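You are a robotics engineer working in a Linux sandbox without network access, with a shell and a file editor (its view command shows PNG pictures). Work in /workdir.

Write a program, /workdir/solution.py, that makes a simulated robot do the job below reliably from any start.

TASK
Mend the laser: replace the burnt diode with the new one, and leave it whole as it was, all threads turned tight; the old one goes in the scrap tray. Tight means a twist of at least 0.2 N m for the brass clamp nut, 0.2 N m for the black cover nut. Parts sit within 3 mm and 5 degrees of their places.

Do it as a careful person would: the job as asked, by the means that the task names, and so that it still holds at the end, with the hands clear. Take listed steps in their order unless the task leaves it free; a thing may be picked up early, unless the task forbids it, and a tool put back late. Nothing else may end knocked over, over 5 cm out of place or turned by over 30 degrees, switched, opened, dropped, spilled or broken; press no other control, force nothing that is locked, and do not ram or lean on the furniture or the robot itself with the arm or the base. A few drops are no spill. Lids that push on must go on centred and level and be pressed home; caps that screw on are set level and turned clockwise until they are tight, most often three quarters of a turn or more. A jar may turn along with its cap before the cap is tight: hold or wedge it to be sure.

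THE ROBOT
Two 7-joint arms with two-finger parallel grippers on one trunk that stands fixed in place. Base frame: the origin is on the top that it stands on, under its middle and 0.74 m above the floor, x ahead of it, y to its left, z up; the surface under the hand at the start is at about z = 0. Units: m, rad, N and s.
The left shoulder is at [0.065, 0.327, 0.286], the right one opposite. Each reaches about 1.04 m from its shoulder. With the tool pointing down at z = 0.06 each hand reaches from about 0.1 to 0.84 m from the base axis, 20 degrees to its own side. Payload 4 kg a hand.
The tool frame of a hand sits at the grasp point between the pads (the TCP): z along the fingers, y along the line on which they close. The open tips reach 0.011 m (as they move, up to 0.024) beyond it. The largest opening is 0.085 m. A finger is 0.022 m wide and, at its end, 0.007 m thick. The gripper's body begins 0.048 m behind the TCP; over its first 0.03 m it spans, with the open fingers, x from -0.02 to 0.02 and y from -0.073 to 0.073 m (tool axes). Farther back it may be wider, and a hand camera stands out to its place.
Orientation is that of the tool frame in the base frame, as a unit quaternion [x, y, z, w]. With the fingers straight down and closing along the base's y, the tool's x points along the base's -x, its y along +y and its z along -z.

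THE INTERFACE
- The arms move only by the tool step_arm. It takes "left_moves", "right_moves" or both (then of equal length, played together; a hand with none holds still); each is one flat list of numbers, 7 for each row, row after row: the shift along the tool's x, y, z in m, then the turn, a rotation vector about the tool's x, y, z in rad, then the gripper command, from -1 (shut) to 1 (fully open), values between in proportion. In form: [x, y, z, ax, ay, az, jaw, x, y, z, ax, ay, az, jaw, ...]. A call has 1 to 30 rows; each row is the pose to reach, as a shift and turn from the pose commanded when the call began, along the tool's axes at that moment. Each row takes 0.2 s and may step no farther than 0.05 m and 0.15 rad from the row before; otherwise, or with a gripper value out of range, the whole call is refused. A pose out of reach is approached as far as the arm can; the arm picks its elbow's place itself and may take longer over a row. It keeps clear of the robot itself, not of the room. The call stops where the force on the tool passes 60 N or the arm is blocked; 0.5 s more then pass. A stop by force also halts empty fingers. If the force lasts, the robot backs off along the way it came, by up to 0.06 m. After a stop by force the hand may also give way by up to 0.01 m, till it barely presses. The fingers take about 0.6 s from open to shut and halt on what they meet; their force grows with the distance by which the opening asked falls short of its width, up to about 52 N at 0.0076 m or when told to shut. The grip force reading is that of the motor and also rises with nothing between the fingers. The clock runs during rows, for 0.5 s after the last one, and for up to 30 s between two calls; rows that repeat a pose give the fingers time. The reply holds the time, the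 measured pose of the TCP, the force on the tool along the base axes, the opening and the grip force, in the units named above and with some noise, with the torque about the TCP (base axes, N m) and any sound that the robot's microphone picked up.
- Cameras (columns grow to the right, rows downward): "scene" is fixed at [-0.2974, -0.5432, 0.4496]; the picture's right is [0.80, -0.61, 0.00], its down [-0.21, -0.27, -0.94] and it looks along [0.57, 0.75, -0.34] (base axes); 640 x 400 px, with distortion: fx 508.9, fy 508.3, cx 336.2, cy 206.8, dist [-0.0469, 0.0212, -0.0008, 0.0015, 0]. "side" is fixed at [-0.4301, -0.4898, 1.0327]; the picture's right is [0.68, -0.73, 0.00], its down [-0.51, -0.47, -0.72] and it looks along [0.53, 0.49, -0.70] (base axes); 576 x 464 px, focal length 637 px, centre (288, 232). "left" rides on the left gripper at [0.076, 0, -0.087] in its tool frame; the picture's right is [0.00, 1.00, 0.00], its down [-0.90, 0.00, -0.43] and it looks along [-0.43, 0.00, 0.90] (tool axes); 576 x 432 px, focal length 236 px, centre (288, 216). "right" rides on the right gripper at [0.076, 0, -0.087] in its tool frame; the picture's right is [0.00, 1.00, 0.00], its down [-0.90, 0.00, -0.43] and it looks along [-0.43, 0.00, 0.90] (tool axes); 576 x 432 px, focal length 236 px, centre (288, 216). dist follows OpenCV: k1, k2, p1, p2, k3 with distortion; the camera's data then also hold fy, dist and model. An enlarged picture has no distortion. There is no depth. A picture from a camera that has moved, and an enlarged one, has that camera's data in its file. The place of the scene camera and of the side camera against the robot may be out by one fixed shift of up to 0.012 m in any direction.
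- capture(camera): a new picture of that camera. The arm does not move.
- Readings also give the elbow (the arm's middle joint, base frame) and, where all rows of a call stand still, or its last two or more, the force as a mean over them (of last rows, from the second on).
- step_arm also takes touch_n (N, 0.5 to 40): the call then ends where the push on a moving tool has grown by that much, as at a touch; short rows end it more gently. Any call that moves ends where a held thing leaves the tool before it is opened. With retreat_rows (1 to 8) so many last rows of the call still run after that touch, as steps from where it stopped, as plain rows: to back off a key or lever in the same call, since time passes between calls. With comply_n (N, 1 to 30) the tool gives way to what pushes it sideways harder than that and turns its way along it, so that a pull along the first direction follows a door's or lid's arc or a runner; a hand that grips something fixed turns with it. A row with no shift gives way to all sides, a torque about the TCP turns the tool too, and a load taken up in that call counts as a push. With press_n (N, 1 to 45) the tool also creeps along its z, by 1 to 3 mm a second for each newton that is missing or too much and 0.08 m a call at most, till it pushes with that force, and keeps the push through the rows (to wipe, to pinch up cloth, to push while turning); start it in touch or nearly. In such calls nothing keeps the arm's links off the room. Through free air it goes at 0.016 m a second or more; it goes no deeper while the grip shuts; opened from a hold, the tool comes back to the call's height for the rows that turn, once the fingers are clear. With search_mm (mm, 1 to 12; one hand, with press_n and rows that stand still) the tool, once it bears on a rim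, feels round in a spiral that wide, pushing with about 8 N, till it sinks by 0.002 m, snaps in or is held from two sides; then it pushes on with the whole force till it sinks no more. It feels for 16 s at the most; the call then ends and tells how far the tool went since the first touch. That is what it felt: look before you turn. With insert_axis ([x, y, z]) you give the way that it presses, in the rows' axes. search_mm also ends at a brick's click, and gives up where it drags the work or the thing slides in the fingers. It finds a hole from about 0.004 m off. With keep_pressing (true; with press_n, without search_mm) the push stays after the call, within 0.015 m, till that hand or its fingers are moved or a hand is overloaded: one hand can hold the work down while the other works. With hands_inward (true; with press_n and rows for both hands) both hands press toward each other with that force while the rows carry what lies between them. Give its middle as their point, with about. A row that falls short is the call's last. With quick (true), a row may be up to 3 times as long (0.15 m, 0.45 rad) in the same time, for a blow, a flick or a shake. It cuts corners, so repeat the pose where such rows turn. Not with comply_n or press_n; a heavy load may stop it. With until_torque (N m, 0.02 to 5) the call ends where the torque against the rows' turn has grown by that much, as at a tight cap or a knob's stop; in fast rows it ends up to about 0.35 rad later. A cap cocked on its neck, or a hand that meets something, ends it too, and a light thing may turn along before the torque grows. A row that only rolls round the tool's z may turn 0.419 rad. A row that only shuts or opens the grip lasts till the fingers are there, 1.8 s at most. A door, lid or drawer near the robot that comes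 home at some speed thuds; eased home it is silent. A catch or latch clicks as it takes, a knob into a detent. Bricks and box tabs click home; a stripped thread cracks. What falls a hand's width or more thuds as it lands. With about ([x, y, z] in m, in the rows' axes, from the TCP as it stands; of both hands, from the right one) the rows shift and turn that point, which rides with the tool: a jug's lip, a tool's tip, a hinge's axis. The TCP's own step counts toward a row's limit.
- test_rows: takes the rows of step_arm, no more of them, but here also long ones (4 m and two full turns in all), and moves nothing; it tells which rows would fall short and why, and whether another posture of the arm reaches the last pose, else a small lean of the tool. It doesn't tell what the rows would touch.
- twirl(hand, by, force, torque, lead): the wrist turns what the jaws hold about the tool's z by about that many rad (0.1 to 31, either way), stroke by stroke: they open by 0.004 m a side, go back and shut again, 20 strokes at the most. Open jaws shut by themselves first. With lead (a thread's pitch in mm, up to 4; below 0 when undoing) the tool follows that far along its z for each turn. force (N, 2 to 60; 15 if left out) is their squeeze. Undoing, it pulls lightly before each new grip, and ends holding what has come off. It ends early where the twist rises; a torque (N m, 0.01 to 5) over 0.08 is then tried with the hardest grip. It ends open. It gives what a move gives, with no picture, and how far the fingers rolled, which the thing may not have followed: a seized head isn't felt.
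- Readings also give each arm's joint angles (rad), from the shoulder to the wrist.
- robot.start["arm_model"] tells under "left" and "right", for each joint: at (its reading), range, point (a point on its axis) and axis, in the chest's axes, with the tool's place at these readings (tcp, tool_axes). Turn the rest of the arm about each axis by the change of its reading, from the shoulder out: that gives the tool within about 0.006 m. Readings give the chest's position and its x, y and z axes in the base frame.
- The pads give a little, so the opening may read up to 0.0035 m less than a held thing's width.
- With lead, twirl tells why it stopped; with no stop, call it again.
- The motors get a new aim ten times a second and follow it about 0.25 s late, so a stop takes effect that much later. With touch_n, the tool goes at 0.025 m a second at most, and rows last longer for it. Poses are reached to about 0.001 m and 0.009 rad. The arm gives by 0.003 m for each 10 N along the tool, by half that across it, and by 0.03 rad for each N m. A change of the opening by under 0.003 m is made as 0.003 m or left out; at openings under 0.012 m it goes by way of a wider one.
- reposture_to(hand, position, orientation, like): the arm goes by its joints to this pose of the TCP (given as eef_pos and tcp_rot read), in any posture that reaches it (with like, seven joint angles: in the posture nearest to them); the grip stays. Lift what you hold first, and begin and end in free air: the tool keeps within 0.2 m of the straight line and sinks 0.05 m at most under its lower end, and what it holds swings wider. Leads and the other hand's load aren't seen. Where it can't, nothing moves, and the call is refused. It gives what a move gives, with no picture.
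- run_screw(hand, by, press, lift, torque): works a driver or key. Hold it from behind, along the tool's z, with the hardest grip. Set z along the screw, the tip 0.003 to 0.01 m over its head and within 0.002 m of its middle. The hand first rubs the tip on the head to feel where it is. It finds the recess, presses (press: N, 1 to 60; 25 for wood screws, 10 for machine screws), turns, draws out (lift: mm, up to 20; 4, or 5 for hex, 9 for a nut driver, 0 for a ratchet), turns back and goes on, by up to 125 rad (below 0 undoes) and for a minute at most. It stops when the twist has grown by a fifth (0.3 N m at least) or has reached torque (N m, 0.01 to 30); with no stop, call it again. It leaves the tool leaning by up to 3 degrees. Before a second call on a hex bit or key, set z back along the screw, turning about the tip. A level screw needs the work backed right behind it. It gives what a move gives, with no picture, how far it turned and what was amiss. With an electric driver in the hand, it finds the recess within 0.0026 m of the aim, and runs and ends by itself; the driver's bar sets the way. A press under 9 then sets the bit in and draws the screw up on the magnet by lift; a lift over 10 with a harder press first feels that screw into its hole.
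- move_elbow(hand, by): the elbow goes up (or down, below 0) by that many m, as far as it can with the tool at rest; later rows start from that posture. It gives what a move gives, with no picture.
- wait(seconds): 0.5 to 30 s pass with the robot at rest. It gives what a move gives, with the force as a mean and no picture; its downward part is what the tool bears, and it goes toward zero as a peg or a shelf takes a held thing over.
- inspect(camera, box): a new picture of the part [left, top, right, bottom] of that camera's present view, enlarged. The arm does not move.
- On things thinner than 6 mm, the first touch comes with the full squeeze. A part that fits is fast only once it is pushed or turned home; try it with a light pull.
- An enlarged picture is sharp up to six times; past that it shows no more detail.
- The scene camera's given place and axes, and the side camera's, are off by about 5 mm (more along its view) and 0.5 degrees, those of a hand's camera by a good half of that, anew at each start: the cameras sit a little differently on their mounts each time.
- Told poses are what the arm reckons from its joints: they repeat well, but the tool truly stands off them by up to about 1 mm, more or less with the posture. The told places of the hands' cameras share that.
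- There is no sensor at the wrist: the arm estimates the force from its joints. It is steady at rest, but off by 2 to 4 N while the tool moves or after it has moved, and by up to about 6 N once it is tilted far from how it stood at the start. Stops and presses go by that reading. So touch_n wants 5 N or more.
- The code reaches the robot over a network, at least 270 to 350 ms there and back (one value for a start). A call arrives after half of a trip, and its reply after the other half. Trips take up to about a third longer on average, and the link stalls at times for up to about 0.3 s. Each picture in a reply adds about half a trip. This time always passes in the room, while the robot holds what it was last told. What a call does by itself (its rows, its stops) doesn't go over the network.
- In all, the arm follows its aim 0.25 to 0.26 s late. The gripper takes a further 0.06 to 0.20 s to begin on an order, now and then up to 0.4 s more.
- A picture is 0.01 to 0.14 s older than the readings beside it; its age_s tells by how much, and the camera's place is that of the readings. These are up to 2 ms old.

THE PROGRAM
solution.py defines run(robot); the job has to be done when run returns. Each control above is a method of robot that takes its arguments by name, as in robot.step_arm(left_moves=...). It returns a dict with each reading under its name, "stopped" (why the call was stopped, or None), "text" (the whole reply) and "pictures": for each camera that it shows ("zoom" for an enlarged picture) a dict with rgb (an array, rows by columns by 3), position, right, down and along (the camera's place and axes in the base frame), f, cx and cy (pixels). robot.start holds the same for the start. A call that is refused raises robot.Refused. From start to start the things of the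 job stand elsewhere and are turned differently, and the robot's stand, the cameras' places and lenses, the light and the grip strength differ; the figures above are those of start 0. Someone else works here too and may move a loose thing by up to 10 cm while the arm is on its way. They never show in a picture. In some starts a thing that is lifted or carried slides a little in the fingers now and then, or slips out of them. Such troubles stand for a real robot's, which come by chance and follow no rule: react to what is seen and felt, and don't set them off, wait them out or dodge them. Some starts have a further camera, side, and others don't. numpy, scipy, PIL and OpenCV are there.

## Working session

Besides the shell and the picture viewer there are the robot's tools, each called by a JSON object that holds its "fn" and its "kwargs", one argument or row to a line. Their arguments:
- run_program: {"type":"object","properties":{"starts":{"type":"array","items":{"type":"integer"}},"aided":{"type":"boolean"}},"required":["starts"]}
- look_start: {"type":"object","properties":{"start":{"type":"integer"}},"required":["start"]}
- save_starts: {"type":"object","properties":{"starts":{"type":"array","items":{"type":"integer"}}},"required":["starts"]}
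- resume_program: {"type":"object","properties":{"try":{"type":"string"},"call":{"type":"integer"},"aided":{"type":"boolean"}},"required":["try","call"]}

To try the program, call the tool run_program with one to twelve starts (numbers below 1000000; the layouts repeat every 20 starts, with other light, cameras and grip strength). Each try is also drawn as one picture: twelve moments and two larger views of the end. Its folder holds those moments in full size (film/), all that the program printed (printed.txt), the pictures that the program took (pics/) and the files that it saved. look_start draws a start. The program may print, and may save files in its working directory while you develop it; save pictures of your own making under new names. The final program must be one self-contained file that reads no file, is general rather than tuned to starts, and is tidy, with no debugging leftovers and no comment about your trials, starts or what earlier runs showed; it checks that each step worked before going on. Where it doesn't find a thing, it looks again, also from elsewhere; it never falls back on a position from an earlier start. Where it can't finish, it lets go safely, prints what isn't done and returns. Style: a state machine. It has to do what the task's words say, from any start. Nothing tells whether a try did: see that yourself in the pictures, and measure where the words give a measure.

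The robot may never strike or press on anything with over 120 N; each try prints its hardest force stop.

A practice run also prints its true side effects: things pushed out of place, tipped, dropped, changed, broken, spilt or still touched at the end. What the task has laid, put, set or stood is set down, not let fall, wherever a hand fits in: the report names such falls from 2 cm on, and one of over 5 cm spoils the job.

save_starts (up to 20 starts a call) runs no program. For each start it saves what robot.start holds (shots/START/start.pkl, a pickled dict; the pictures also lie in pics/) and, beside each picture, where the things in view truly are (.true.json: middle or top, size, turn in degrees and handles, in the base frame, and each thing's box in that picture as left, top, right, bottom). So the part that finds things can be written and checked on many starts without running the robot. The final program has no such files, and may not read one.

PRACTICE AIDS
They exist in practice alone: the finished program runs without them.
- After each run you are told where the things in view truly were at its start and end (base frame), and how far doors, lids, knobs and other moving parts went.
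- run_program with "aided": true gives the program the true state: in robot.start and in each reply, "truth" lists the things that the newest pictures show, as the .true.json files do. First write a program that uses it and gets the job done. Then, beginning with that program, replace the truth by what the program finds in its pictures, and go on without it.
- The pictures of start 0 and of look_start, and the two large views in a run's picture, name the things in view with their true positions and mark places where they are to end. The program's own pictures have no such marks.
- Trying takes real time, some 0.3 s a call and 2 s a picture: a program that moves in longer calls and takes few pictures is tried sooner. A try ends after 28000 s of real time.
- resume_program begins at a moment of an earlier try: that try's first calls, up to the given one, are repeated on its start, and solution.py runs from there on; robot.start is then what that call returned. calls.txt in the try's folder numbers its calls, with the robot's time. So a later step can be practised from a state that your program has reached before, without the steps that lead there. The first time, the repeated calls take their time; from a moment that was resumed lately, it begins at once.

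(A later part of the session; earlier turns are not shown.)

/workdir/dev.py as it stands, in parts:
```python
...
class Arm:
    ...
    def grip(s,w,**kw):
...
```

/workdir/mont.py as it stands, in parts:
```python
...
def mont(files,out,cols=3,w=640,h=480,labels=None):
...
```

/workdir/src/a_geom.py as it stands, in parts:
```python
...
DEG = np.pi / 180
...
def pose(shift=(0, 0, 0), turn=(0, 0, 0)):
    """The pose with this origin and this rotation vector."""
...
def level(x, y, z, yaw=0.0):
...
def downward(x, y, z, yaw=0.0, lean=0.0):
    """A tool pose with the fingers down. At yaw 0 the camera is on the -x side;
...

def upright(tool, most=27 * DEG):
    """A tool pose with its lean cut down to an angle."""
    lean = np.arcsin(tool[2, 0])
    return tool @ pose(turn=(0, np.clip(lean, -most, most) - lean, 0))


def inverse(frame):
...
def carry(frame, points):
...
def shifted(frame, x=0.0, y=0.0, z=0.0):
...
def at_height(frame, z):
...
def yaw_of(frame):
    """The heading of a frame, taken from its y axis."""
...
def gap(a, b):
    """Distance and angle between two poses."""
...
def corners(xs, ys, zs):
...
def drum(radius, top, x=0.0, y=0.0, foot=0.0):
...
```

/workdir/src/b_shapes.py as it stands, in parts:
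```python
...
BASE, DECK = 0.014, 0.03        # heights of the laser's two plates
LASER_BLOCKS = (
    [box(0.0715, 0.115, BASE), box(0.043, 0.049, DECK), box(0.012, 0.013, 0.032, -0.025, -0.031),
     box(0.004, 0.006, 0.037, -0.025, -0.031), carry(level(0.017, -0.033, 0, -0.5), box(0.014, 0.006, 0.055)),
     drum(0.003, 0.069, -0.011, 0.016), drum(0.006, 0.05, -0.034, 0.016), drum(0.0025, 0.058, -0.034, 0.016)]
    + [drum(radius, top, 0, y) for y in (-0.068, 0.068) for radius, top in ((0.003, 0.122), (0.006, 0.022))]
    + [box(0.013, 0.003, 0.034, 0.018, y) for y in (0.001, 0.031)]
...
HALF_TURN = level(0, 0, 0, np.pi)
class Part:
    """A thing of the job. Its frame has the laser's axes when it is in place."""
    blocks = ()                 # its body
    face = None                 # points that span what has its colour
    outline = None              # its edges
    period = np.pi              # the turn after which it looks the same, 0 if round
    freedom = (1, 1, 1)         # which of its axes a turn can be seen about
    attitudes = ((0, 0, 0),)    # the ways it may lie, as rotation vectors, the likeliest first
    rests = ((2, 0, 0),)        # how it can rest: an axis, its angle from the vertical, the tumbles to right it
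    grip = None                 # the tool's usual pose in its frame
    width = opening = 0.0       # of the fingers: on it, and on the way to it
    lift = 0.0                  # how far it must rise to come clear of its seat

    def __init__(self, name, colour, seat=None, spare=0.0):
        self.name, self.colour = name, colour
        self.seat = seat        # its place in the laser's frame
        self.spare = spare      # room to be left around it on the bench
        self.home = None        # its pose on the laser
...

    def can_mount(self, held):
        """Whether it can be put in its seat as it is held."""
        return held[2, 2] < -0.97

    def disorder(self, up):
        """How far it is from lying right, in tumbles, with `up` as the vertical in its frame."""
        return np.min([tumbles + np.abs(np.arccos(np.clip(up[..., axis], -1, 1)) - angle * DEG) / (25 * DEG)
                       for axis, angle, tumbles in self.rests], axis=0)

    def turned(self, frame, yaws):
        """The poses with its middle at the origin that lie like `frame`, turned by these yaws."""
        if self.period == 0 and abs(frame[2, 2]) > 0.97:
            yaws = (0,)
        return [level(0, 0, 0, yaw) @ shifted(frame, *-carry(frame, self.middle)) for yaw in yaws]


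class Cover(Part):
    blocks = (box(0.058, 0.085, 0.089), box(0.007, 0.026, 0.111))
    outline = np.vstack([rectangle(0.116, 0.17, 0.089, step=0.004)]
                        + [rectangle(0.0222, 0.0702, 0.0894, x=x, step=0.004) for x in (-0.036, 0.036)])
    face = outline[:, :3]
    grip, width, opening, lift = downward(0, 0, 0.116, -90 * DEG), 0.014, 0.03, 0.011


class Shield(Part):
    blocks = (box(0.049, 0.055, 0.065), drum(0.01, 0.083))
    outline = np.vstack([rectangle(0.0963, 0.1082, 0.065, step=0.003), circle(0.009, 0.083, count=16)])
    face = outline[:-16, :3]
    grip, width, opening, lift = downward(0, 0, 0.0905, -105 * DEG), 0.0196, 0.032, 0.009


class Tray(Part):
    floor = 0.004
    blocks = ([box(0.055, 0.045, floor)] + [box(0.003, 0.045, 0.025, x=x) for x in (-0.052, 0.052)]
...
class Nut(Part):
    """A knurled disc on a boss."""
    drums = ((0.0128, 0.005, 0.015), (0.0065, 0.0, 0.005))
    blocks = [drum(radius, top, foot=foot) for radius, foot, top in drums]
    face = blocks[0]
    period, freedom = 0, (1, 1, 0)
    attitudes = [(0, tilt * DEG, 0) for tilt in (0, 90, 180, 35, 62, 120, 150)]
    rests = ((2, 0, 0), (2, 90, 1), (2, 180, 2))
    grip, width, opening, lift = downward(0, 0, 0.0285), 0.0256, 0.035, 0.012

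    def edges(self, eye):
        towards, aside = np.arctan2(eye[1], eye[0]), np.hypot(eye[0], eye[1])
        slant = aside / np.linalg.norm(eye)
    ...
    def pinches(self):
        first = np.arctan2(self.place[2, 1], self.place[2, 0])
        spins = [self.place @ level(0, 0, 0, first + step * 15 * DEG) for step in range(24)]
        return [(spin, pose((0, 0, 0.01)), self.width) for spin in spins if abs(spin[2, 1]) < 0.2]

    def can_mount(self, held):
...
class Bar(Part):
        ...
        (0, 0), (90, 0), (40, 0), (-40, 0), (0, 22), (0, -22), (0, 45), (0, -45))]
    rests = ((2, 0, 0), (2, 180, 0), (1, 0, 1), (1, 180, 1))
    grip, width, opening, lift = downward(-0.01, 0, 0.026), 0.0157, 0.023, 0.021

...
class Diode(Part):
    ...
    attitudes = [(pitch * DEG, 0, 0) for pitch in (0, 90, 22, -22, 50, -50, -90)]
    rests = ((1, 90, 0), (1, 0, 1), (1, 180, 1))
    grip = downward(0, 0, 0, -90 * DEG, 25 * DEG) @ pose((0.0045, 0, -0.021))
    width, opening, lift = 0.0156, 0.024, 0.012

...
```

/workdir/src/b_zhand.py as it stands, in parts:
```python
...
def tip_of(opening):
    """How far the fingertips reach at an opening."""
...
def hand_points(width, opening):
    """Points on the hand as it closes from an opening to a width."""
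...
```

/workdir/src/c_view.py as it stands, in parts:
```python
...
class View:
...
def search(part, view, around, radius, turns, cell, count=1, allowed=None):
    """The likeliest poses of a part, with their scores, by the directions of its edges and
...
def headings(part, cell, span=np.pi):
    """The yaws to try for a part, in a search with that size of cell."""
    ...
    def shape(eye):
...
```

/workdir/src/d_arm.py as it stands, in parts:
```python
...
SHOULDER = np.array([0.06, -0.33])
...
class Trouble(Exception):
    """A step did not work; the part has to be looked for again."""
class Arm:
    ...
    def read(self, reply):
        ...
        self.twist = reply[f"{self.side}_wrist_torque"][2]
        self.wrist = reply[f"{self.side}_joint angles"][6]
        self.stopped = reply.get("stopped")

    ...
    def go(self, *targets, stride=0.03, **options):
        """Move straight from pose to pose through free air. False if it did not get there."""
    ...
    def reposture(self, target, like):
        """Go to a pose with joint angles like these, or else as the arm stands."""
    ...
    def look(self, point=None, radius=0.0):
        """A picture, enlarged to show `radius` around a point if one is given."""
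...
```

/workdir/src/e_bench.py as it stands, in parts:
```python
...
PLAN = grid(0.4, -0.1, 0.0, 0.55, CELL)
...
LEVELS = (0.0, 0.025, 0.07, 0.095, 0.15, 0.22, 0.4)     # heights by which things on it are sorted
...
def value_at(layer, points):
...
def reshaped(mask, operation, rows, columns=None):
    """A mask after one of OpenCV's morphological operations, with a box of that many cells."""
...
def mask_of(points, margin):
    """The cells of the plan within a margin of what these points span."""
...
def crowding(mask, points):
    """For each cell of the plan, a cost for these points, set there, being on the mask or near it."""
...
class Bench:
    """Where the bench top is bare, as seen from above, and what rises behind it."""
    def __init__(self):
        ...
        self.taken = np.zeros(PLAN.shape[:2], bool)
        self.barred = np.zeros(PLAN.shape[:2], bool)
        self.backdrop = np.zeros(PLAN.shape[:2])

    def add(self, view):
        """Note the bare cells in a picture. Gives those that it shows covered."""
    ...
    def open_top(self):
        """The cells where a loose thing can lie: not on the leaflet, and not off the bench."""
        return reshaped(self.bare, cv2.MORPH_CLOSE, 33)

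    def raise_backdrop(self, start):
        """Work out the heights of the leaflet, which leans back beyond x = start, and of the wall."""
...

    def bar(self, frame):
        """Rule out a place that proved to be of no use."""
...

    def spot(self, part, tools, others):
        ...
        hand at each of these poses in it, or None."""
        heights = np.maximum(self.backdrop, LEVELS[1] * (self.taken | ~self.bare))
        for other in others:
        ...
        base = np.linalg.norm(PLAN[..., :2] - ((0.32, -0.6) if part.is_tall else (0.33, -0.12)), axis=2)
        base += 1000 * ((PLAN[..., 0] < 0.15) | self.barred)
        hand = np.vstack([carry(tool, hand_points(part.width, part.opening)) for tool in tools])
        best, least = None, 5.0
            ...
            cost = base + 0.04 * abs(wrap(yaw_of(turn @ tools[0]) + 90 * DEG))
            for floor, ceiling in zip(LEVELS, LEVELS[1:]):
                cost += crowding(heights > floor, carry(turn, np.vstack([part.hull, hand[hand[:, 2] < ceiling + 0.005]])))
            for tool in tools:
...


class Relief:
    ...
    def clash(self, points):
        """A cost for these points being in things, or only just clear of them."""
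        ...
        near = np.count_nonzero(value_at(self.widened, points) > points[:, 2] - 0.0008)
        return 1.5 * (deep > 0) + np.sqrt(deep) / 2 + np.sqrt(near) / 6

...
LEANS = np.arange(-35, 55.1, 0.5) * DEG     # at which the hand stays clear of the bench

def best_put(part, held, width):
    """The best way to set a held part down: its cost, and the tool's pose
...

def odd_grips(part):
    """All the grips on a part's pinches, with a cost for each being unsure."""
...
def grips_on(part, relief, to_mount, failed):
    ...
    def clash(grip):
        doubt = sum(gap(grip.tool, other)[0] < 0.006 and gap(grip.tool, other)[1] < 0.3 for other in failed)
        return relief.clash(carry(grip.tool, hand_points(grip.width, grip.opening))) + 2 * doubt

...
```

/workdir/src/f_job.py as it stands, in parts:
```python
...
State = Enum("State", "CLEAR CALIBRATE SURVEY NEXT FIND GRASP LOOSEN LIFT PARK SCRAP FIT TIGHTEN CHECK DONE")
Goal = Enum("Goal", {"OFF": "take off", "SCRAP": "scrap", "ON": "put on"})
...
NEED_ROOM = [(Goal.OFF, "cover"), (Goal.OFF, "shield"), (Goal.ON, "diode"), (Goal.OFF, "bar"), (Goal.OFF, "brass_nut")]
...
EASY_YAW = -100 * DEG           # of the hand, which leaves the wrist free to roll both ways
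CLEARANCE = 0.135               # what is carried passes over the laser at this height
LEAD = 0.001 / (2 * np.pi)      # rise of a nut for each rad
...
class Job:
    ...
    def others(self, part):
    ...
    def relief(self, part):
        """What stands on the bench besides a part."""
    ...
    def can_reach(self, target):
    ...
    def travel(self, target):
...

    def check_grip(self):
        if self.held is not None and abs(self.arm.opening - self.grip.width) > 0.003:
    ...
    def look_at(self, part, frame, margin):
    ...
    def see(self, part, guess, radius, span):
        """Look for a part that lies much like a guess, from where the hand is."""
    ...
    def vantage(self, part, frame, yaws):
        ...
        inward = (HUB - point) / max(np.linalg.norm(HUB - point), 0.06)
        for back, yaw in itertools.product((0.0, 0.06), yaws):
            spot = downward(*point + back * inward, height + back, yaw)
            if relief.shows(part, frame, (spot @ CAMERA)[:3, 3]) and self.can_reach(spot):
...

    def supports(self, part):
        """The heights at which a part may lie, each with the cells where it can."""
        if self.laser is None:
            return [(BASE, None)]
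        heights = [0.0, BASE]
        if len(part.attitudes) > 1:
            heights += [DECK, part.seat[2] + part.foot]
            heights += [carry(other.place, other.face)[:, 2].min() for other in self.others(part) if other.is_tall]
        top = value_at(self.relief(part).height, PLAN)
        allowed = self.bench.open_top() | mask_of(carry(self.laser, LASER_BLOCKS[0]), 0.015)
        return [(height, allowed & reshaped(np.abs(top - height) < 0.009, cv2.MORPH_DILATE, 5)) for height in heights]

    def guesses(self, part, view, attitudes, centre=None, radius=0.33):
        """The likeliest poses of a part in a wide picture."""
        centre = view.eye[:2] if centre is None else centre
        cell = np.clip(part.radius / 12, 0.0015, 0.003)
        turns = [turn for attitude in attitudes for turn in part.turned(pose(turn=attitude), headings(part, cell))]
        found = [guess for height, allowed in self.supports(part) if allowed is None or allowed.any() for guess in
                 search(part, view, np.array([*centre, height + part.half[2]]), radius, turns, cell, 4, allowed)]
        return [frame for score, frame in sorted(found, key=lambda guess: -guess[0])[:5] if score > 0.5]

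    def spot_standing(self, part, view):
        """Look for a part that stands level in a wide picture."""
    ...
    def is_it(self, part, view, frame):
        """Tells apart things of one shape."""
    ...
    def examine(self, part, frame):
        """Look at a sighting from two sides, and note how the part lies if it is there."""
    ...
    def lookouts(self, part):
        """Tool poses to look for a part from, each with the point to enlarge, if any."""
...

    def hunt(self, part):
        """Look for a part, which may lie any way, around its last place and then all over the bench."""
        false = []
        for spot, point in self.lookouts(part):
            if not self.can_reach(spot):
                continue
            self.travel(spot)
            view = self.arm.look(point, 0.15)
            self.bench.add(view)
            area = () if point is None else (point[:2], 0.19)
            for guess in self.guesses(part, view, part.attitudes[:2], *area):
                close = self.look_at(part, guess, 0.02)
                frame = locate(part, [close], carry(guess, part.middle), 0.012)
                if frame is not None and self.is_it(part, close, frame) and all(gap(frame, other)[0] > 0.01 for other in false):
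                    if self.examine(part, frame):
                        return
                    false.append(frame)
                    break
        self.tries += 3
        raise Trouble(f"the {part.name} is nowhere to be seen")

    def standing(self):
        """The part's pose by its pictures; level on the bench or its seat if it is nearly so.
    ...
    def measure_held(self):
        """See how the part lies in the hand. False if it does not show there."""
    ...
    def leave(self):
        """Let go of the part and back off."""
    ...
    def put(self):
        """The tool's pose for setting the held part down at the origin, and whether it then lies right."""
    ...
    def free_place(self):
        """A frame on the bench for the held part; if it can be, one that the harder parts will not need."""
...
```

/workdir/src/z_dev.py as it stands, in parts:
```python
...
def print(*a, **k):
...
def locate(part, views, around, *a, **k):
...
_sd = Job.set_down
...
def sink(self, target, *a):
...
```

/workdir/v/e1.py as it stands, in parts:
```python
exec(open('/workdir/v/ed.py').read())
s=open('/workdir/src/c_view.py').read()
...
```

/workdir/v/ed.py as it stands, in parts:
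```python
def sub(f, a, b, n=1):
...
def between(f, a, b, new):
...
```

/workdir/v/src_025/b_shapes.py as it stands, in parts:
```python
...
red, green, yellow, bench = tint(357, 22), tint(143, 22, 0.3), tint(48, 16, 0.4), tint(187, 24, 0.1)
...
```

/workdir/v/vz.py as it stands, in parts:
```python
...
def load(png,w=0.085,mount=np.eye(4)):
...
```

View /workdir/v/a.jpg

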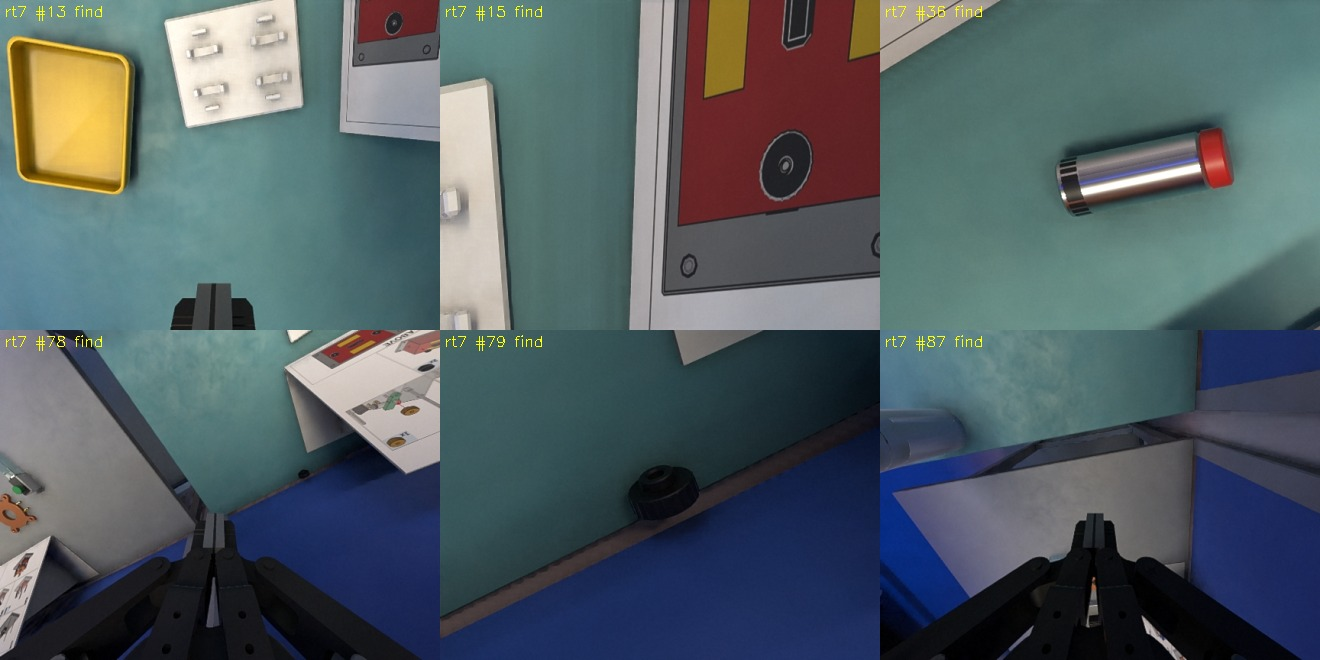

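```bash
cd /workdir; cp -r src v/src_028; cat > v/t15.py <<'EOF'
exec(open('/workdir/v/vz.py').read())
for run in sorted(glob.glob('runs/02[6-9]_start*')):
    fs=[x for x in sorted(glob.glob(run+'/states/*')) if 'next' in x]
    name,snap,*_=pickle.load(open(fs[0],'rb'))
    b=Bench(); b.bare=snap['bench']['bare']; L=snap['laser']; b.raise_backdrop(L[0,3]+0.1)
    x=PLAN[0,:,0][(b.backdrop==1).all(axis=0)].min(); lf=(b.backdrop>0)&(b.backdrop<1)
    print(run,f'wall-L {x-L[0,3]:.3f} leaflet x {PLAN[...,0][lf].min()-L[0,3]:.3f} y {PLAN[...,1][lf].min()-L[1,3]:.3f} {PLAN[...,1][lf].max()-L[1,3]:.3f}')
EOF
python3 v/t15.py; grep -h "stop .*60 N\|passed 60\|force" runs/027_start4/log.txt | head -5 | cut -c1-200; grep "laser (" runs/027_start4/log.txt | cut -c1-80; cat v/ed.py
```

```text
runs/026_start10 wall-L 0.424 leaflet x 0.179 y -0.250 0.330
runs/026_start2 wall-L 0.425 leaflet x 0.195 y -0.600 0.230
runs/027_start0 wall-L 0.420 leaflet x 0.170 y -0.615 0.330
runs/027_start14 wall-L 0.420 leaflet x 0.140 y -0.595 0.330
runs/027_start4 wall-L 0.425 leaflet x 0.170 y -0.321 0.279
runs/027_start5 wall-L 0.420 leaflet x 0.135 y -0.600 0.330
runs/027_start8 wall-L 0.420 leaflet x 0.150 y -0.595 0.280
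runs/027_start9 wall-L 0.425 leaflet x 0.170 y -0.600 0.280
runs/028_start15 wall-L 0.425 leaflet x 0.110 y -0.175 0.330
runs/028_start16 wall-L 0.420 leaflet x 0.200 y -0.315 0.380
runs/028_start4 wall-L 0.425 leaflet x 0.170 y -0.326 0.279
runs/028_start7 wall-L 0.421 leaflet x 0.186 y -0.600 0.215
[624 1089]     stop stopped in row 3 (right hand): the force on the tool passed its limit  [0.5054, -0.214, 0.1363] [0.5, -1.3, -0.3] [0.39, 0.17, 0.25]
[624 1089] PRINT grasp: stopped in row 3 (right hand): the force on the tool passed its limit at 60 N (the readings are from after the stop); the commanded pose is now the measured one
[653 1141]     stop stopped in row 5 (right hand): the force on the tool passed its limit  [0.5229, -0.2822, 0.1827] [-0.7, -0.6, 0.4] [0.11, 0.21, 0.05]
[653 1141] PRINT find: stopped in row 5 (right hand): the force on the tool passed its limit at 60 N (the readings are from after the stop); the commanded pose is now the measured one
[661 1154]     stop stopped in row 5 (right hand): the force on the tool passed its limit  [0.5225, -0.2838, 0.1797] [-0.4, -0.3, 0.4] [0.1, 0.14, 0.2]
[19 34]   laser (159.6,170.6,0.0|y0.1 t0.0) mount [-2.2361  0.8757 -2.9348] [0.1
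def sub(f, a, b, n=1):
    f='/workdir/src/'+f
    s=open(f).read(); assert s.count(a)>=1, (f,a); assert n==0 or s.count(a)==n, (f,a,s.count(a)); open(f,'w').write(s.replace(a,b))
def between(f, a, b, new):
    f='/workdir/src/'+f
    s=open(f).read(); i=s.index(a); j=s.index(b,i); open(f,'w').write(s[:i]+new+s[j:])
```

```bash
cd /workdir; cat > v/t16.py <<'EOF'
exec(open('/workdir/v/vz.py').read())
ims=[];labs=[]
for run in sorted(glob.glob('runs/02[6-9]_start*'))[:12]:
    fs=[x for x in sorted(glob.glob(run+'/states/*')) if 'next' in x]
    name,snap,*_=pickle.load(open(fs[0],'rb'))
    b=Bench(); b.bare=snap['bench']['bare']; L=snap['laser']; b.raise_backdrop(L[0,3]+0.1)
    im=np.dstack([b.bare*110,b.bare*110,b.bare*60+np.minimum(b.backdrop,.3)*600]).astype(np.uint8)
    ims.append(np.ascontiguousarray(cv2.resize(im,None,fx=3,fy=3,interpolation=0).transpose(1,0,2)[::-1,::-1])); labs.append(run[5:])
mont(ims,'/workdir/v/a.jpg',4,360,360,labs)
EOF
python3 v/t16.py
```

```text
(no output)
```

View /workdir/v/a.jpg

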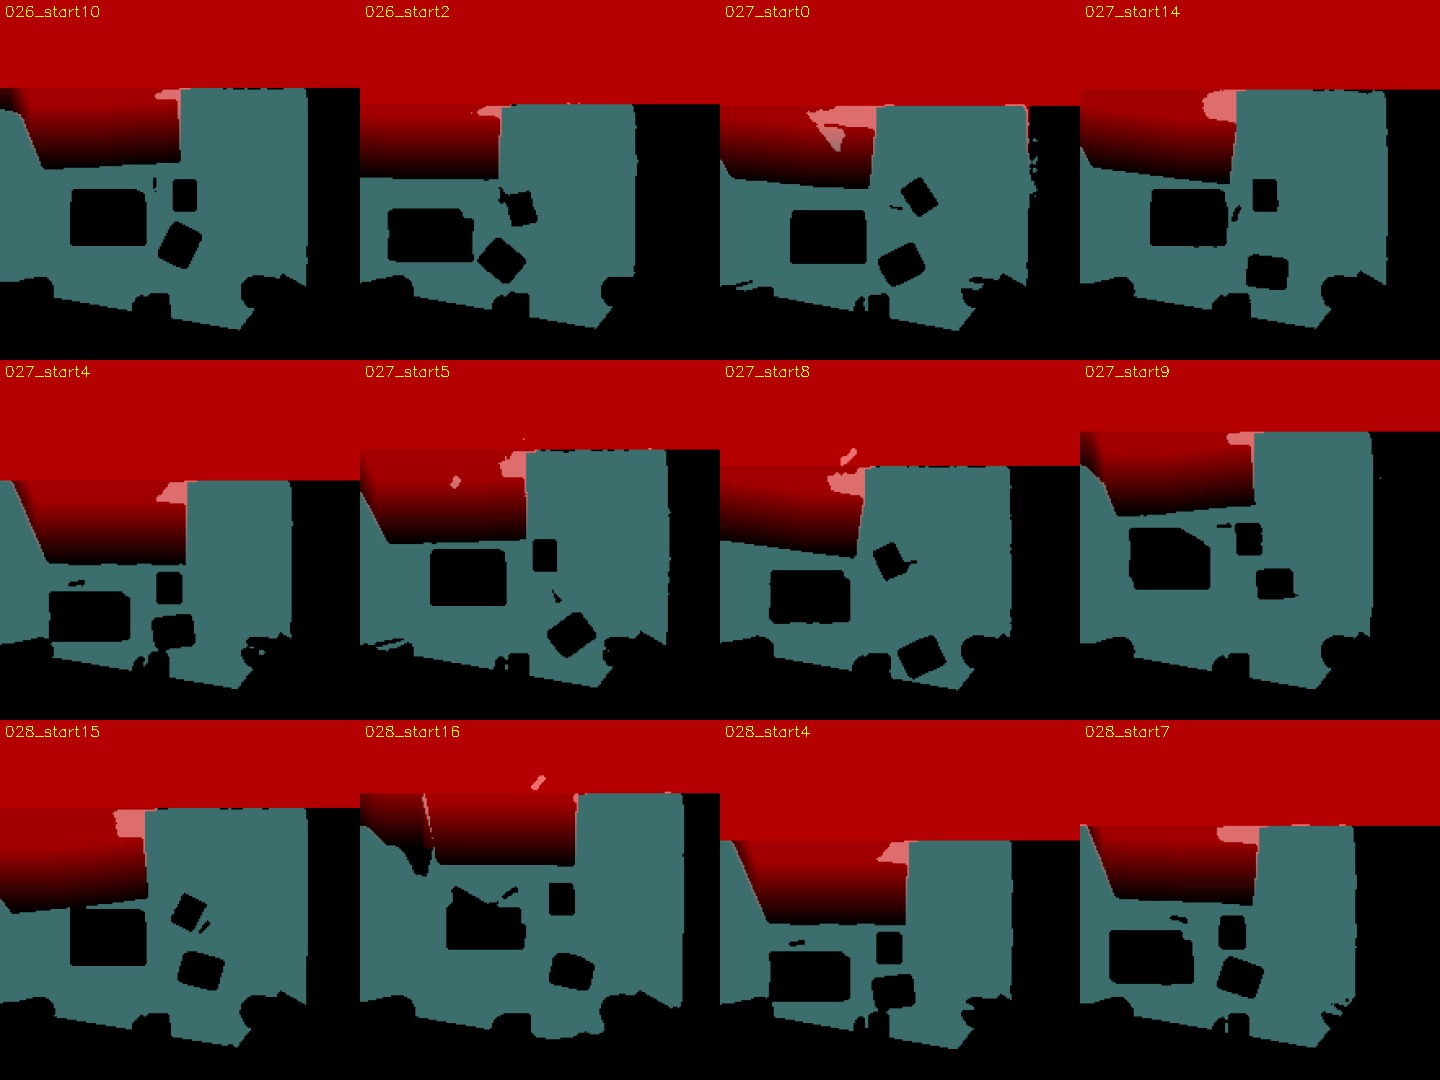

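```bash
cd /workdir; cat > v/e2.py <<'EOF'
exec(open('/workdir/v/ed.py').read())
# ---- geometry
sub('a_geom.py','''def upright(tool, most=27 * DEG):
    """A tool pose with its lean cut down to an angle."""
    lean = np.arcsin(tool[2, 0])
    return tool @ pose(turn=(0, np.clip(lean, -most, most) - lean, 0))
''','''def lean_of(tool):
    return np.arcsin(tool[2, 0])


def upright(tool, most=27 * DEG):
    """A tool pose with its lean cut down to an angle."""
    return tool @ pose(turn=(0, np.clip(lean_of(tool), -most, most) - lean_of(tool), 0))
''')
# ---- parts
sub('b_shapes.py','''    rests = ((2, 0, 0),)        # how it can rest: an axis, its angle from the vertical, the tumbles to right it
''','''    upsets = {2: {0: 0, 180: 7.2}}      # for an axis, by its degrees from the vertical: the work to set it right
''')
between('b_shapes.py','    def disorder(self, up):','    def turned(','''    def disorder(self, up):
        """How far it is from lying right when let go with `up` as the vertical in its frame."""
        return sum(np.interp(np.arccos(np.clip(up[..., axis], -1, 1)) / DEG, list(work), list(work.values()))
                   for axis, work in self.upsets.items())

    def spins(self):
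        """Its poses, as a round thing, that have their y axis about level."""
        first = np.arctan2(self.place[2, 1], self.place[2, 0])
        spins = [self.place @ level(0, 0, 0, first + step * 15 * DEG) for step in range(24)]
        return [spin for spin in spins if abs(spin[2, 1]) < 0.2]

''')
sub('b_shapes.py','''    grip, width, opening, lift = downward(0, 0, 0.116, -90 * DEG), 0.014, 0.03, 0.011
''','''    grip, width, opening, lift = downward(0, 0, 0.116, -90 * DEG), 0.014, 0.03, 0.011

    def pinches(self):
        return [(self.place, level(0, 0, 0.099, yaw * DEG), self.width) for yaw in (90, -90)]
''')
sub('b_shapes.py','''    grip, width, opening, lift = downward(0, 0, 0.0905, -105 * DEG), 0.0196, 0.032, 0.009
''','''    grip, width, opening, lift = downward(0, 0, 0.0905, -105 * DEG), 0.0196, 0.032, 0.009

    def pinches(self):
        return [(self.place, inverse(self.place) @ spin @ level(0, 0, 0.074), self.width) for spin in self.spins()]
''')
sub('b_shapes.py','''    rests = ((2, 0, 0), (2, 90, 1), (2, 180, 2))
''','''    upsets = {2: {0: 0, 25: 1, 58: 1.8, 66: 3.2, 90: 2.5, 106: 3, 112: 5.6, 180: 5}}
''')
between('b_shapes.py','''        first = np.arctan2(self.place[2, 1], self.place[2, 0])
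        spins = [self.place @ level(0, 0, 0, first + step * 15 * DEG) for step in range(24)]
        return [(spin, pose''','    def can_mount(self, held):\n        return held[2, 2] < -np.cos','''        pinches = [(spin, level(0, 0, 0.01), self.width) for spin in self.spins()]
        if abs(self.place[2, 2]) < 0.3:
            pinches += [(self.place, pose(self.middle, (way * np.pi / 2, 0, 0)), 0.015) for way in (1, -1)]
        return pinches

''')
sub('b_shapes.py','''    rests = ((2, 0, 0), (2, 180, 0), (1, 0, 1), (1, 180, 1))
''','''    upsets = {0: {0: 3.6, 90: 0, 180: 3.6}, 1: {0: 2.5, 38: 3, 45: 1.4, 90: 0, 135: 1.4, 142: 3, 180: 2.5}}
''')
sub('b_shapes.py','''    rests = ((1, 90, 0), (1, 0, 1), (1, 180, 1))
''','''    upsets = {1: {0: 2.5, 30: 3, 90: 0, 150: 3, 180: 2.5}}
''')
# ---- bench
sub('e_bench.py','''        self.barred = np.zeros(PLAN.shape[:2], bool)
''','')
sub('e_bench.py','''        return reshaped(self.bare, cv2.MORPH_CLOSE, 33)
''','''        return reshaped(self.bare, cv2.MORPH_CLOSE, 33) & ((self.backdrop < 0.01) | self.bare)
''')
between('e_bench.py','    def bar(self, frame):','        heights = np.maximum(self.backdrop','''    def spot(self, part, hull, tools, others, avoid=()):
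        """A level frame on the bare top with room for these points of a part and for the hand at
        each of these poses, or None. Frames much like those in `avoid` are left out."""
''')
sub('e_bench.py','''        base += 1000 * ((PLAN[..., 0] < 0.15) | self.barred)
''','''        base += 1000 * (PLAN[..., 0] < 0.15)
''')
sub('e_bench.py','''            for floor, ceiling in zip(LEVELS, LEVELS[1:]):
                cost += crowding(heights > floor, carry(turn, np.vstack([part.hull, hand[''','''            for frame in avoid:
                cost += 1000 * mask_of(frame[None, :3, 3], 0.05) * (gap(frame, turn)[1] < 0.1)
            for floor, ceiling in zip(LEVELS, LEVELS[1:]):
                cost += crowding(heights > floor, carry(turn, np.vstack([hull, hand[''')
sub('e_bench.py','return 1.5 * (deep > 0) + np.sqrt(deep) / 2','return 3.5 * (deep > 0) + np.sqrt(deep) / 2')
between('e_bench.py','def best_put(','def odd_grips','''def best_put(part, held, width, leans=LEANS):
    """The best way to set a held part down: its cost, and the tool's pose
    in a level frame that is on the bench under the part and headed like the tool."""
    up = np.column_stack([np.sin(leans), 0 * leans, -np.cos(leans)])
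    sole = (carry(held, part.hull) @ up.T).min(axis=0)
    tips = (corners((-0.011, 0.011), (0,), (tip_of(width),)) @ up.T).min(axis=0) - 0.0005
    cost = part.disorder(up @ held[:3, :3]) + np.maximum(sole - tips, 0) / 0.012 + np.abs(leans) / (200 * DEG)
    best = cost.argmin()
    tool = downward(0, 0, -min(sole[best], tips[best]), 0, leans[best])
    return cost[best], shifted(tool, *-carry(tool @ held, part.middle)[:2])


''')
sub('e_bench.py','grip.opening))) + 2 * doubt','grip.opening))) + 1.5 * doubt')
# ---- arm
sub('d_arm.py','''        self.wrist = reply[f"{self.side}_joint angles"][6]
''','''        self.joints = reply[f"{self.side}_joint angles"]
        self.wrist = self.joints[6]
''')
# ---- job
sub('f_job.py','''CLEARANCE = 0.135 ''','''REST = downward(0.27, -0.17, 0.38, EASY_YAW)
REST_JOINTS = [0.4, 0.3, -0.3, 1.7, 0.1, 1.2, 0.3]      # with the elbow up
CLEARANCE = 0.135 ''')
sub('f_job.py','''    def check_grip(self):''','''    def unwind(self):
        """Bring the arm back to its usual posture if its shoulder has swung over."""
        arm = self.arm
        if np.abs(np.subtract(arm.joints, REST_JOINTS))[:3].max() > 1.9 or arm.joints[1] < -0.1:
            arm.go(at_height(arm.aim, REST[2, 3]))
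            arm.go(downward(*REST[:3, 3], yaw_of(arm.aim)))
            arm.reposture(REST, REST_JOINTS)
            self.blocked = []

    def check_grip(self):''')
sub('f_job.py','''        for back, yaw in itertools.product((0.0, 0.06), yaws):
            spot = downward(*point + back * inward, height + back, yaw)''','''        for back, yaw in itertools.product((0.0, 0.06, 0.12), yaws):
            spot = downward(*point + back * inward, height + min(back, 0.06), yaw)''')
between('f_job.py','    def supports(self, part):','    def spot_standing','''    def supports(self, part):
        """The heights at which a part may lie, each with the cells where it can."""
        if self.laser is None:
            return [(BASE, np.ones(PLAN.shape[:2], bool))]
        heights = [0.0, BASE]
        if len(part.attitudes) > 1:
            heights += [DECK, part.seat[2] + part.foot]
            heights += [carry(other.place, other.face)[:, 2].min() for other in self.others(part) if other.is_tall]
        top = value_at(self.relief(part).height, PLAN)
        allowed = self.bench.open_top() | mask_of(carry(self.laser, LASER_BLOCKS[0]), 0.015)
        return [(height, allowed & reshaped(np.abs(top - height) < 0.009, cv2.MORPH_DILATE, 5)) for height in heights]

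    def guesses(self, part, view, attitudes, centre=None, radius=0.33, wanted=True):
        """The likeliest poses of a part in a wide picture, on the cells that are wanted."""
        centre = view.eye[:2] if centre is None else centre
        cell = np.clip(part.radius / 12, 0.0015, 0.003)
        turns = [turn for attitude in attitudes for turn in part.turned(pose(turn=attitude), headings(part, cell))]
        found = [guess for height, allowed in self.supports(part) if allowed.any() for guess in
                 search(part, view, np.array([*centre, height + part.half[2]]), radius, turns, cell, 4, allowed & wanted)]
        return [frame for score, frame in sorted(found, key=lambda guess: -guess[0])[:5] if score > 0.5]

''')
between('f_job.py','    def hunt(self, part):','    def standing(self):','''    def hunt(self, part):
        """Look for a part, which may lie any way, around its last place and then all over the bench."""
        wanted = np.ones(PLAN.shape[:2], bool)
        for spot, point in self.lookouts(part):
            if not self.can_reach(spot):
                continue
            self.travel(spot)
            view = self.arm.look(point, 0.15)
            self.bench.add(view)
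            area = (None, 0.33) if point is None else (point[:2], 0.19)
            closer = [(guess, self.look_at(part, guess, 0.02)) for guess in self.guesses(part, view, part.attitudes[:2], *area, wanted)]
            for guess, close in closer:
                frame = locate(part, [close], carry(guess, part.middle), 0.012)
                if frame is not None and value_at(wanted, carry(frame, part.middle)):
                    if self.is_it(part, close, frame) and self.examine(part, frame):
                        return
                    wanted &= ~mask_of(carry(frame, [part.middle]), 0.008) | (self.tries % 2 == 0 and part.period != 0)
        self.tries += 2
        raise Trouble(f"the {part.name} is nowhere to be seen")

''')
EOF
echo; grep -n "self.put\|best_put\|\.bar(\|barred\|bench.spot" src/*.py
```

```text
src/e_bench.py:55:        self.barred = np.zeros(PLAN.shape[:2], bool)
src/e_bench.py:89:        self.barred |= mask_of(frame[None, :3, 3], 0.03)
src/e_bench.py:102:        base += 1000 * ((PLAN[..., 0] < 0.15) | self.barred)
src/e_bench.py:168:def best_put(part, held, width):
src/e_bench.py:212:            cost += 0.8 * to_mount + best_put(part, held, width)[0]
src/f_job.py:252:        _, tool = best_put(self.part, self.held, self.grip.width)
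src/f_job.py:259:        arm.must_go(shifted(frame @ self.put()[0], z=hover), stride=0.015)
src/f_job.py:261:        tool, right = self.put()
src/f_job.py:456:        return State.SCRAP if self.goal is Goal.SCRAP and self.put()[1] else State.PARK
src/f_job.py:466:                later.place, later.spare = self.bench.spot(later, tools, others + kept), 0.0
src/f_job.py:470:        tool, right = self.put()
src/f_job.py:472:        spots = (self.bench.spot(part, tools, around) for tools, around in ((both, others + kept), (both, others), ([tool], others)))
src/f_job.py:482:            target = frame @ self.put()[0]
src/f_job.py:491:            self.bench.bar(frame)
src/f_job.py:492:        self.bench.barred[:] = False
src/f_job.py:497:        tray, relief, tool = self.parts["tray"].place, self.relief(self.part), self.put()[0]
src/f_job.py:513:            self.travel(frame @ self.put()[0])
src/z_dev.py:59:    LOG('  grip', _fmt(g.tool), f'lean {np.arcsin(g.tool[2,0])/DEG:.0f} w {g.width} o {g.opening:.4f} mountable {p.can_mount(g.held)} put {best_put(p, g.held, g.width)[0]:.2f} {time.process_time()-t:.1f}s'); return g
```

```bash
cd /workdir; python3 - <<'EOF'
s=open('v/e2.py').read()
s=s.replace('''REST = downward(0.27, -0.17, 0.38, EASY_YAW)
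REST_JOINTS = [0.4, 0.3, -0.3, 1.7, 0.1, 1.2, 0.3]      # with the elbow up''','''REST = downward(0.34, -0.03, 0.36, EASY_YAW)
REST_JOINTS = [0.8, 0.3, 0.0, 1.4, 0.0, 1.45, 0.6]      # with the elbow up''')
s=s.replace('''        if np.abs(np.subtract(arm.joints, REST_JOINTS))[:3].max() > 1.9 or arm.joints[1] < -0.1:''','''        if abs(arm.joints[0]) > 2.2 or arm.joints[1] < -0.2 or arm.joints[2] > 1.2:''')
s=s.replace('''        wanted = np.ones(PLAN.shape[:2], bool)
        for spot''','''        misses = np.zeros(PLAN.shape[:2], int)
        for spot''')
s=s.replace('''            closer = [(guess, self.look_at(part, guess, 0.02)) for guess in self.guesses(part, view, part.attitudes[:2], *area, wanted)]
            for guess, close in closer:
                frame = locate(part, [close], carry(guess, part.middle), 0.012)
                if frame is not None and value_at(wanted, carry(frame, part.middle)):
                    if self.is_it(part, close, frame) and self.examine(part, frame):
                        return
                    wanted &= ~mask_of(carry(frame, [part.middle]), 0.008) | (self.tries % 2 == 0 and part.period != 0)
''','''            guesses = self.guesses(part, view, part.attitudes[:2], *area, misses < 2)
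            for guess, close in [(guess, self.look_at(part, guess, 0.02)) for guess in guesses]:
                frame = locate(part, [close], carry(guess, part.middle), 0.012)
                if frame is None or value_at(misses, carry(frame, part.middle)) > 1 or not self.is_it(part, close, frame):
                    continue
                if self.examine(part, frame):
                    return
                misses += mask_of(carry(frame, [part.middle]), 0.012)
''')
s+='''
between('f_job.py','    def put(self):','    # ---- nuts',\'\'\'    def put(self, about=0.0, span=np.pi):
        """The tool's pose for setting the held part down at the origin, with a lean
        within `span` of an angle, and whether the part then lies right."""
        _, tool = best_put(self.part, self.held, self.grip.width, LEANS[np.abs(LEANS - about) < span])
        return tool, self.part.disorder((tool @ self.held)[2, :3]) < 0.3

    def set_down(self, frame, tool):
        """Set the held part down on a frame under the hand. False if something is in the way."""
        arm = self.arm
        hover = 0.015 + 0.3 * self.part.radius
        arrived = arm.go(shifted(frame @ tool, z=hover), stride=0.015)
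        seen = self.measure_held()
        tool, right = self.put(lean_of(tool), 16 * DEG)
        target = frame @ tool
        if not (arrived and arm.go(shifted(target, z=hover))):
            return False
        arm.go(shifted(target, z=0.004), stride=0.004, touch_n=10)
        self.check_grip()
        if arm.sink(target, 0.007) > 0.006:
            return False
        self.check_grip()
        self.sure = seen and right and abs(lean_of(tool)) < 0.65
        self.leave()
        return True

\'\'\')
sub('f_job.py',\'\'\'        part = self.part
        self.views = []
        if self.sure:\'\'\',\'\'\'        part = self.part
        self.views = []
        self.unwind()
        if self.sure:\'\'\')
between('f_job.py','    def free_place(self):','    def mount_pose',\'\'\'    def reserved(self):
        """Stand-ins for the parts that are harder to place than the held one, where they will need room."""
        kept = []
        for goal, key in itertools.takewhile(lambda step: self.parts[step[1]] is not self.part, NEED_ROOM):
            later = copy.copy(self.parts[key])
            if (goal, key) in self.todo:
                tools = [later.grip] + [HALF_TURN @ later.grip] * (goal is Goal.ON)
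                later.place, later.spare = self.bench.spot(later, later.hull, tools, self.others(self.part) + kept), 0.0
                kept += [later] * (later.place is not None)
        for later in kept:
            later.is_tall = False
        return kept

    def places(self):
        """Frames on the bench for the held part, the best first, each with the tool's pose in it."""
        part, others, kept = self.part, self.others(self.part), self.reserved()
        for span in np.array([56, 41, 28]) * DEG:
            tool, right = self.put(0.0, span)
            lying = tool @ self.held
            hull = carry(lying, part.hull)
            roomy = (hull, [tool, lying @ part.grip]) if right else (np.vstack([hull, drum(0.05, 0.02)]), [tool])
            for needs, around in ((roomy, others + kept), (roomy, others), ((hull, [tool]), others)):
                tried = []
                while len(tried) < 8 and (frame := self.bench.spot(part, *needs, around, tried)) is not None:
                    tried.append(frame)
                    yield frame, tool

    def park(self):
        """Set the part down on the bench, as nearly right way up as this grip allows."""
        relief = self.relief(self.part)
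        hand = hand_points(self.grip.width, self.grip.opening)
        for frame, tool in self.places():
            if relief.clash(carry(shifted(frame @ tool, z=0.002), hand)) < 1 and self.can_reach(frame @ tool):
                self.travel(frame @ tool)
                if not self.set_down(frame, tool):
                    self.bench.taken |= mask_of(frame[None, :3, 3], 0.01)
                    raise Trouble(f"the {self.part.name} cannot be set down here")
                if self.sure and self.goal is Goal.OFF:
                    return State.CHECK
                self.tries += 1
                return State.FIND
        raise Trouble(f"there is no room for the {self.part.name}")

    def tray_place(self, tool):
        """A frame in the tray in which the arm can take this pose."""
        tray, relief = self.parts["tray"].place, self.relief(self.part)
        away = tray[:2, 3] - SHOULDER
        x, y = tray[:2, 3] + 0.008 * away / np.linalg.norm(away)
        heading = np.arctan2(away[1], away[0])
        hand = carry(shifted(tool, z=0.002), hand_points(self.grip.width, self.grip.opening))
        frames = [level(x, y, Tray.floor + 0.025 * np.sin(abs(pitch) * DEG), heading + turn * DEG) @ pose(turn=(0, pitch * DEG, 0))
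                  for pitch in (0, 15, -20) for turn in (0, -25, 25, -50, 50, -75, 75, -110, 110, 180)]
        for frame in sorted(frames, key=lambda frame: int(relief.clash(carry(frame, hand)))):
            if self.can_reach(frame @ tool):
                return frame
        raise Trouble("the scrap tray is out of reach")

    def scrap(self):
        tray = self.parts["tray"]
        for _ in range(4):
            before, (tool, _) = tray.place, self.put()
            frame = self.tray_place(tool)
            self.travel(frame @ tool)
            if not self.see(tray, before, 0.02, 0.4):
                self.hunt(tray)
            elif gap(before, tray.place)[0] < 0.008:
                if self.set_down(frame, tool):
                    return State.CHECK
                self.blocked.append(frame @ tool)
        raise Trouble("the burnt diode cannot be laid in the tray")

\'\'\')
sub('z_dev.py','def set_down(self, frame):\\n    r = _sd(self, frame);','def set_down(self, frame, tool):\\n    r = _sd(self, frame, tool);')
'''
open('v/e2.py','w').write(s)
EOF
python3 v/e2.py && python3 --version && python3 v/t14.py
```

```text
Python 3.13.15
near_nut tot base put clash lean putlean yaw minz disorder drop width
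   [  0.92   0.52   0.4    0.   -35.    55.   -90.     3.26   0.     1.52  25.6 ]
   [  0.96   0.42   0.54   0.   -35.    55.   -90.     0.8    0.     3.24  25.6 ]
   [  1.02   0.84   0.18   0.    55.   -35.    90.     1.58   0.     0.    25.6 ]
   [  1.2    0.92   0.28   0.   -35.    55.   -90.     5.31   0.     0.08  25.6 ]
   [  1.21   0.45   0.76   0.   -24.    55.   -90.     4.82   0.44   0.49  25.6 ]
   [  1.25   0.35   0.9    0.   -24.    55.   -90.     2.08   0.44   2.21  25.6 ]
  -- by progress
   [  0.92   0.52   0.4    0.   -35.    55.   -90.     3.26   0.     1.52  25.6 ]
   [  0.96   0.42   0.54   0.   -35.    55.   -90.     0.8    0.     3.24  25.6 ]
   [  1.02   0.84   0.18   0.    55.   -35.    90.     1.58   0.     0.    25.6 ]
   [  1.2    0.92   0.28   0.   -35.    55.   -90.     5.31   0.     0.08  25.6 ]
   [  1.21   0.45   0.76   0.   -24.    55.   -90.     4.82   0.44   0.49  25.6 ]
   [  1.25   0.35   0.9    0.   -24.    55.   -90.     2.08   0.44   2.21  25.6 ]
near_nut tot base put clash lean putlean yaw minz disorder drop width
   [  4.09   1.41   2.68   0.    55.   -35.   -90.     2.01   2.5    0.    25.6 ]
   [   4.1     1.43    2.68    0.     55.    -35.   -105.      2.01    2.5     0.     25.6 ]
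   [  4.1    1.43   2.68   0.    55.   -35.   -75.     2.01   2.5    0.    25.6 ]
   [  4.12   1.45   2.68   0.    55.   -35.   -60.     2.01   2.5    0.    25.6 ]
   [  4.13   0.97   3.16   0.   -24.    55.   -90.     1.38   2.84   0.49  25.6 ]
   [  4.14   1.46   2.68   0.    55.   -35.   -45.     2.01   2.5    0.    25.6 ]
  -- by progress
   [  4.09   1.41   2.68   0.    55.   -35.   -90.     2.01   2.5    0.    25.6 ]
   [   4.1     1.43    2.68    0.     55.    -35.   -105.      2.01    2.5     0.     25.6 ]
   [  4.1    1.43   2.68   0.    55.   -35.   -75.     2.01   2.5    0.    25.6 ]
   [  4.12   1.45   2.68   0.    55.   -35.   -60.     2.01   2.5    0.    25.6 ]
   [  4.13   0.97   3.16   0.   -24.    55.   -90.     1.38   2.84   0.49  25.6 ]
   [  4.14   1.46   2.68   0.    55.   -35.   -45.     2.01   2.5    0.    25.6 ]
bar tot base put clash lean putlean yaw minz disorder drop width
   [  1.78   0.74   1.04   0.   -12.    55.   -90.     1.38   0.72   0.64  68.  ]
   [  1.93   0.94   0.99   0.    46.   -14.5  -90.     0.9    0.92   0.01  68.  ]
   [  1.97   0.62   1.35   0.   -12.    55.   -90.     2.32   0.72   4.33  68.  ]
   [  1.98   1.39   0.59   0.    55.   -19.   -90.     2.07   0.5    0.02  68.  ]
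   [  1.99   0.95   1.04   0.   -12.    55.    90.     1.38   0.72   0.64  68.  ]
   [  2.03   0.67   1.36   0.    -0.    55.   -90.     4.6    1.09  -0.    68.  ]
  -- by progress
   [  1.78   0.74   1.04   0.   -12.    55.   -90.     1.38   0.72   0.64  68.  ]
   [  1.93   0.94   0.99   0.    46.   -14.5  -90.     0.9    0.92   0.01  68.  ]
   [  1.97   0.62   1.35   0.   -12.    55.   -90.     2.32   0.72   4.33  68.  ]
   [  1.98   1.39   0.59   0.    55.   -19.   -90.     2.07   0.5    0.02  68.  ]
   [  1.99   0.95   1.04   0.   -12.    55.    90.     1.38   0.72   0.64  68.  ]
   [  2.03   0.67   1.36   0.    -0.    55.   -90.     4.6    1.09  -0.    68.  ]
diode tot base put clash lean putlean yaw minz disorder drop width
   [  0.85   0.57   0.28   0.   -35.    55.   -90.    13.09   0.     0.    15.6 ]
   [  0.86   0.69   0.18   0.    55.   -35.   -90.    10.31   0.     0.    15.6 ]
   [  0.88   0.47   0.41   0.   -35.    55.   -90.    10.63   0.     1.61  15.6 ]
   [   0.88    0.61    0.28    0.    -35.     55.   -120.     13.09    0.      0.     15.6 ]
   [  0.88   0.61   0.28   0.   -35.    55.   -60.    13.09   0.     0.    15.6 ]
   [  0.88   0.57   0.31   0.    55.   -32.   -90.    14.     0.15   0.06  15.6 ]
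  -- by progress
   [  0.85   0.57   0.28   0.   -35.    55.   -90.    13.09   0.     0.    15.6 ]
   [  0.86   0.69   0.18   0.    55.   -35.   -90.    10.31   0.     0.    15.6 ]
   [  0.88   0.47   0.41   0.   -35.    55.   -90.    10.63   0.     1.61  15.6 ]
   [   0.88    0.61    0.28    0.    -35.     55.   -120.     13.09    0.      0.     15.6 ]
   [  0.88   0.61   0.28   0.   -35.    55.   -60.    13.09   0.     0.    15.6 ]
   [  0.88   0.57   0.31   0.    55.   -32.   -90.    14.     0.15   0.06  15.6 ]
```

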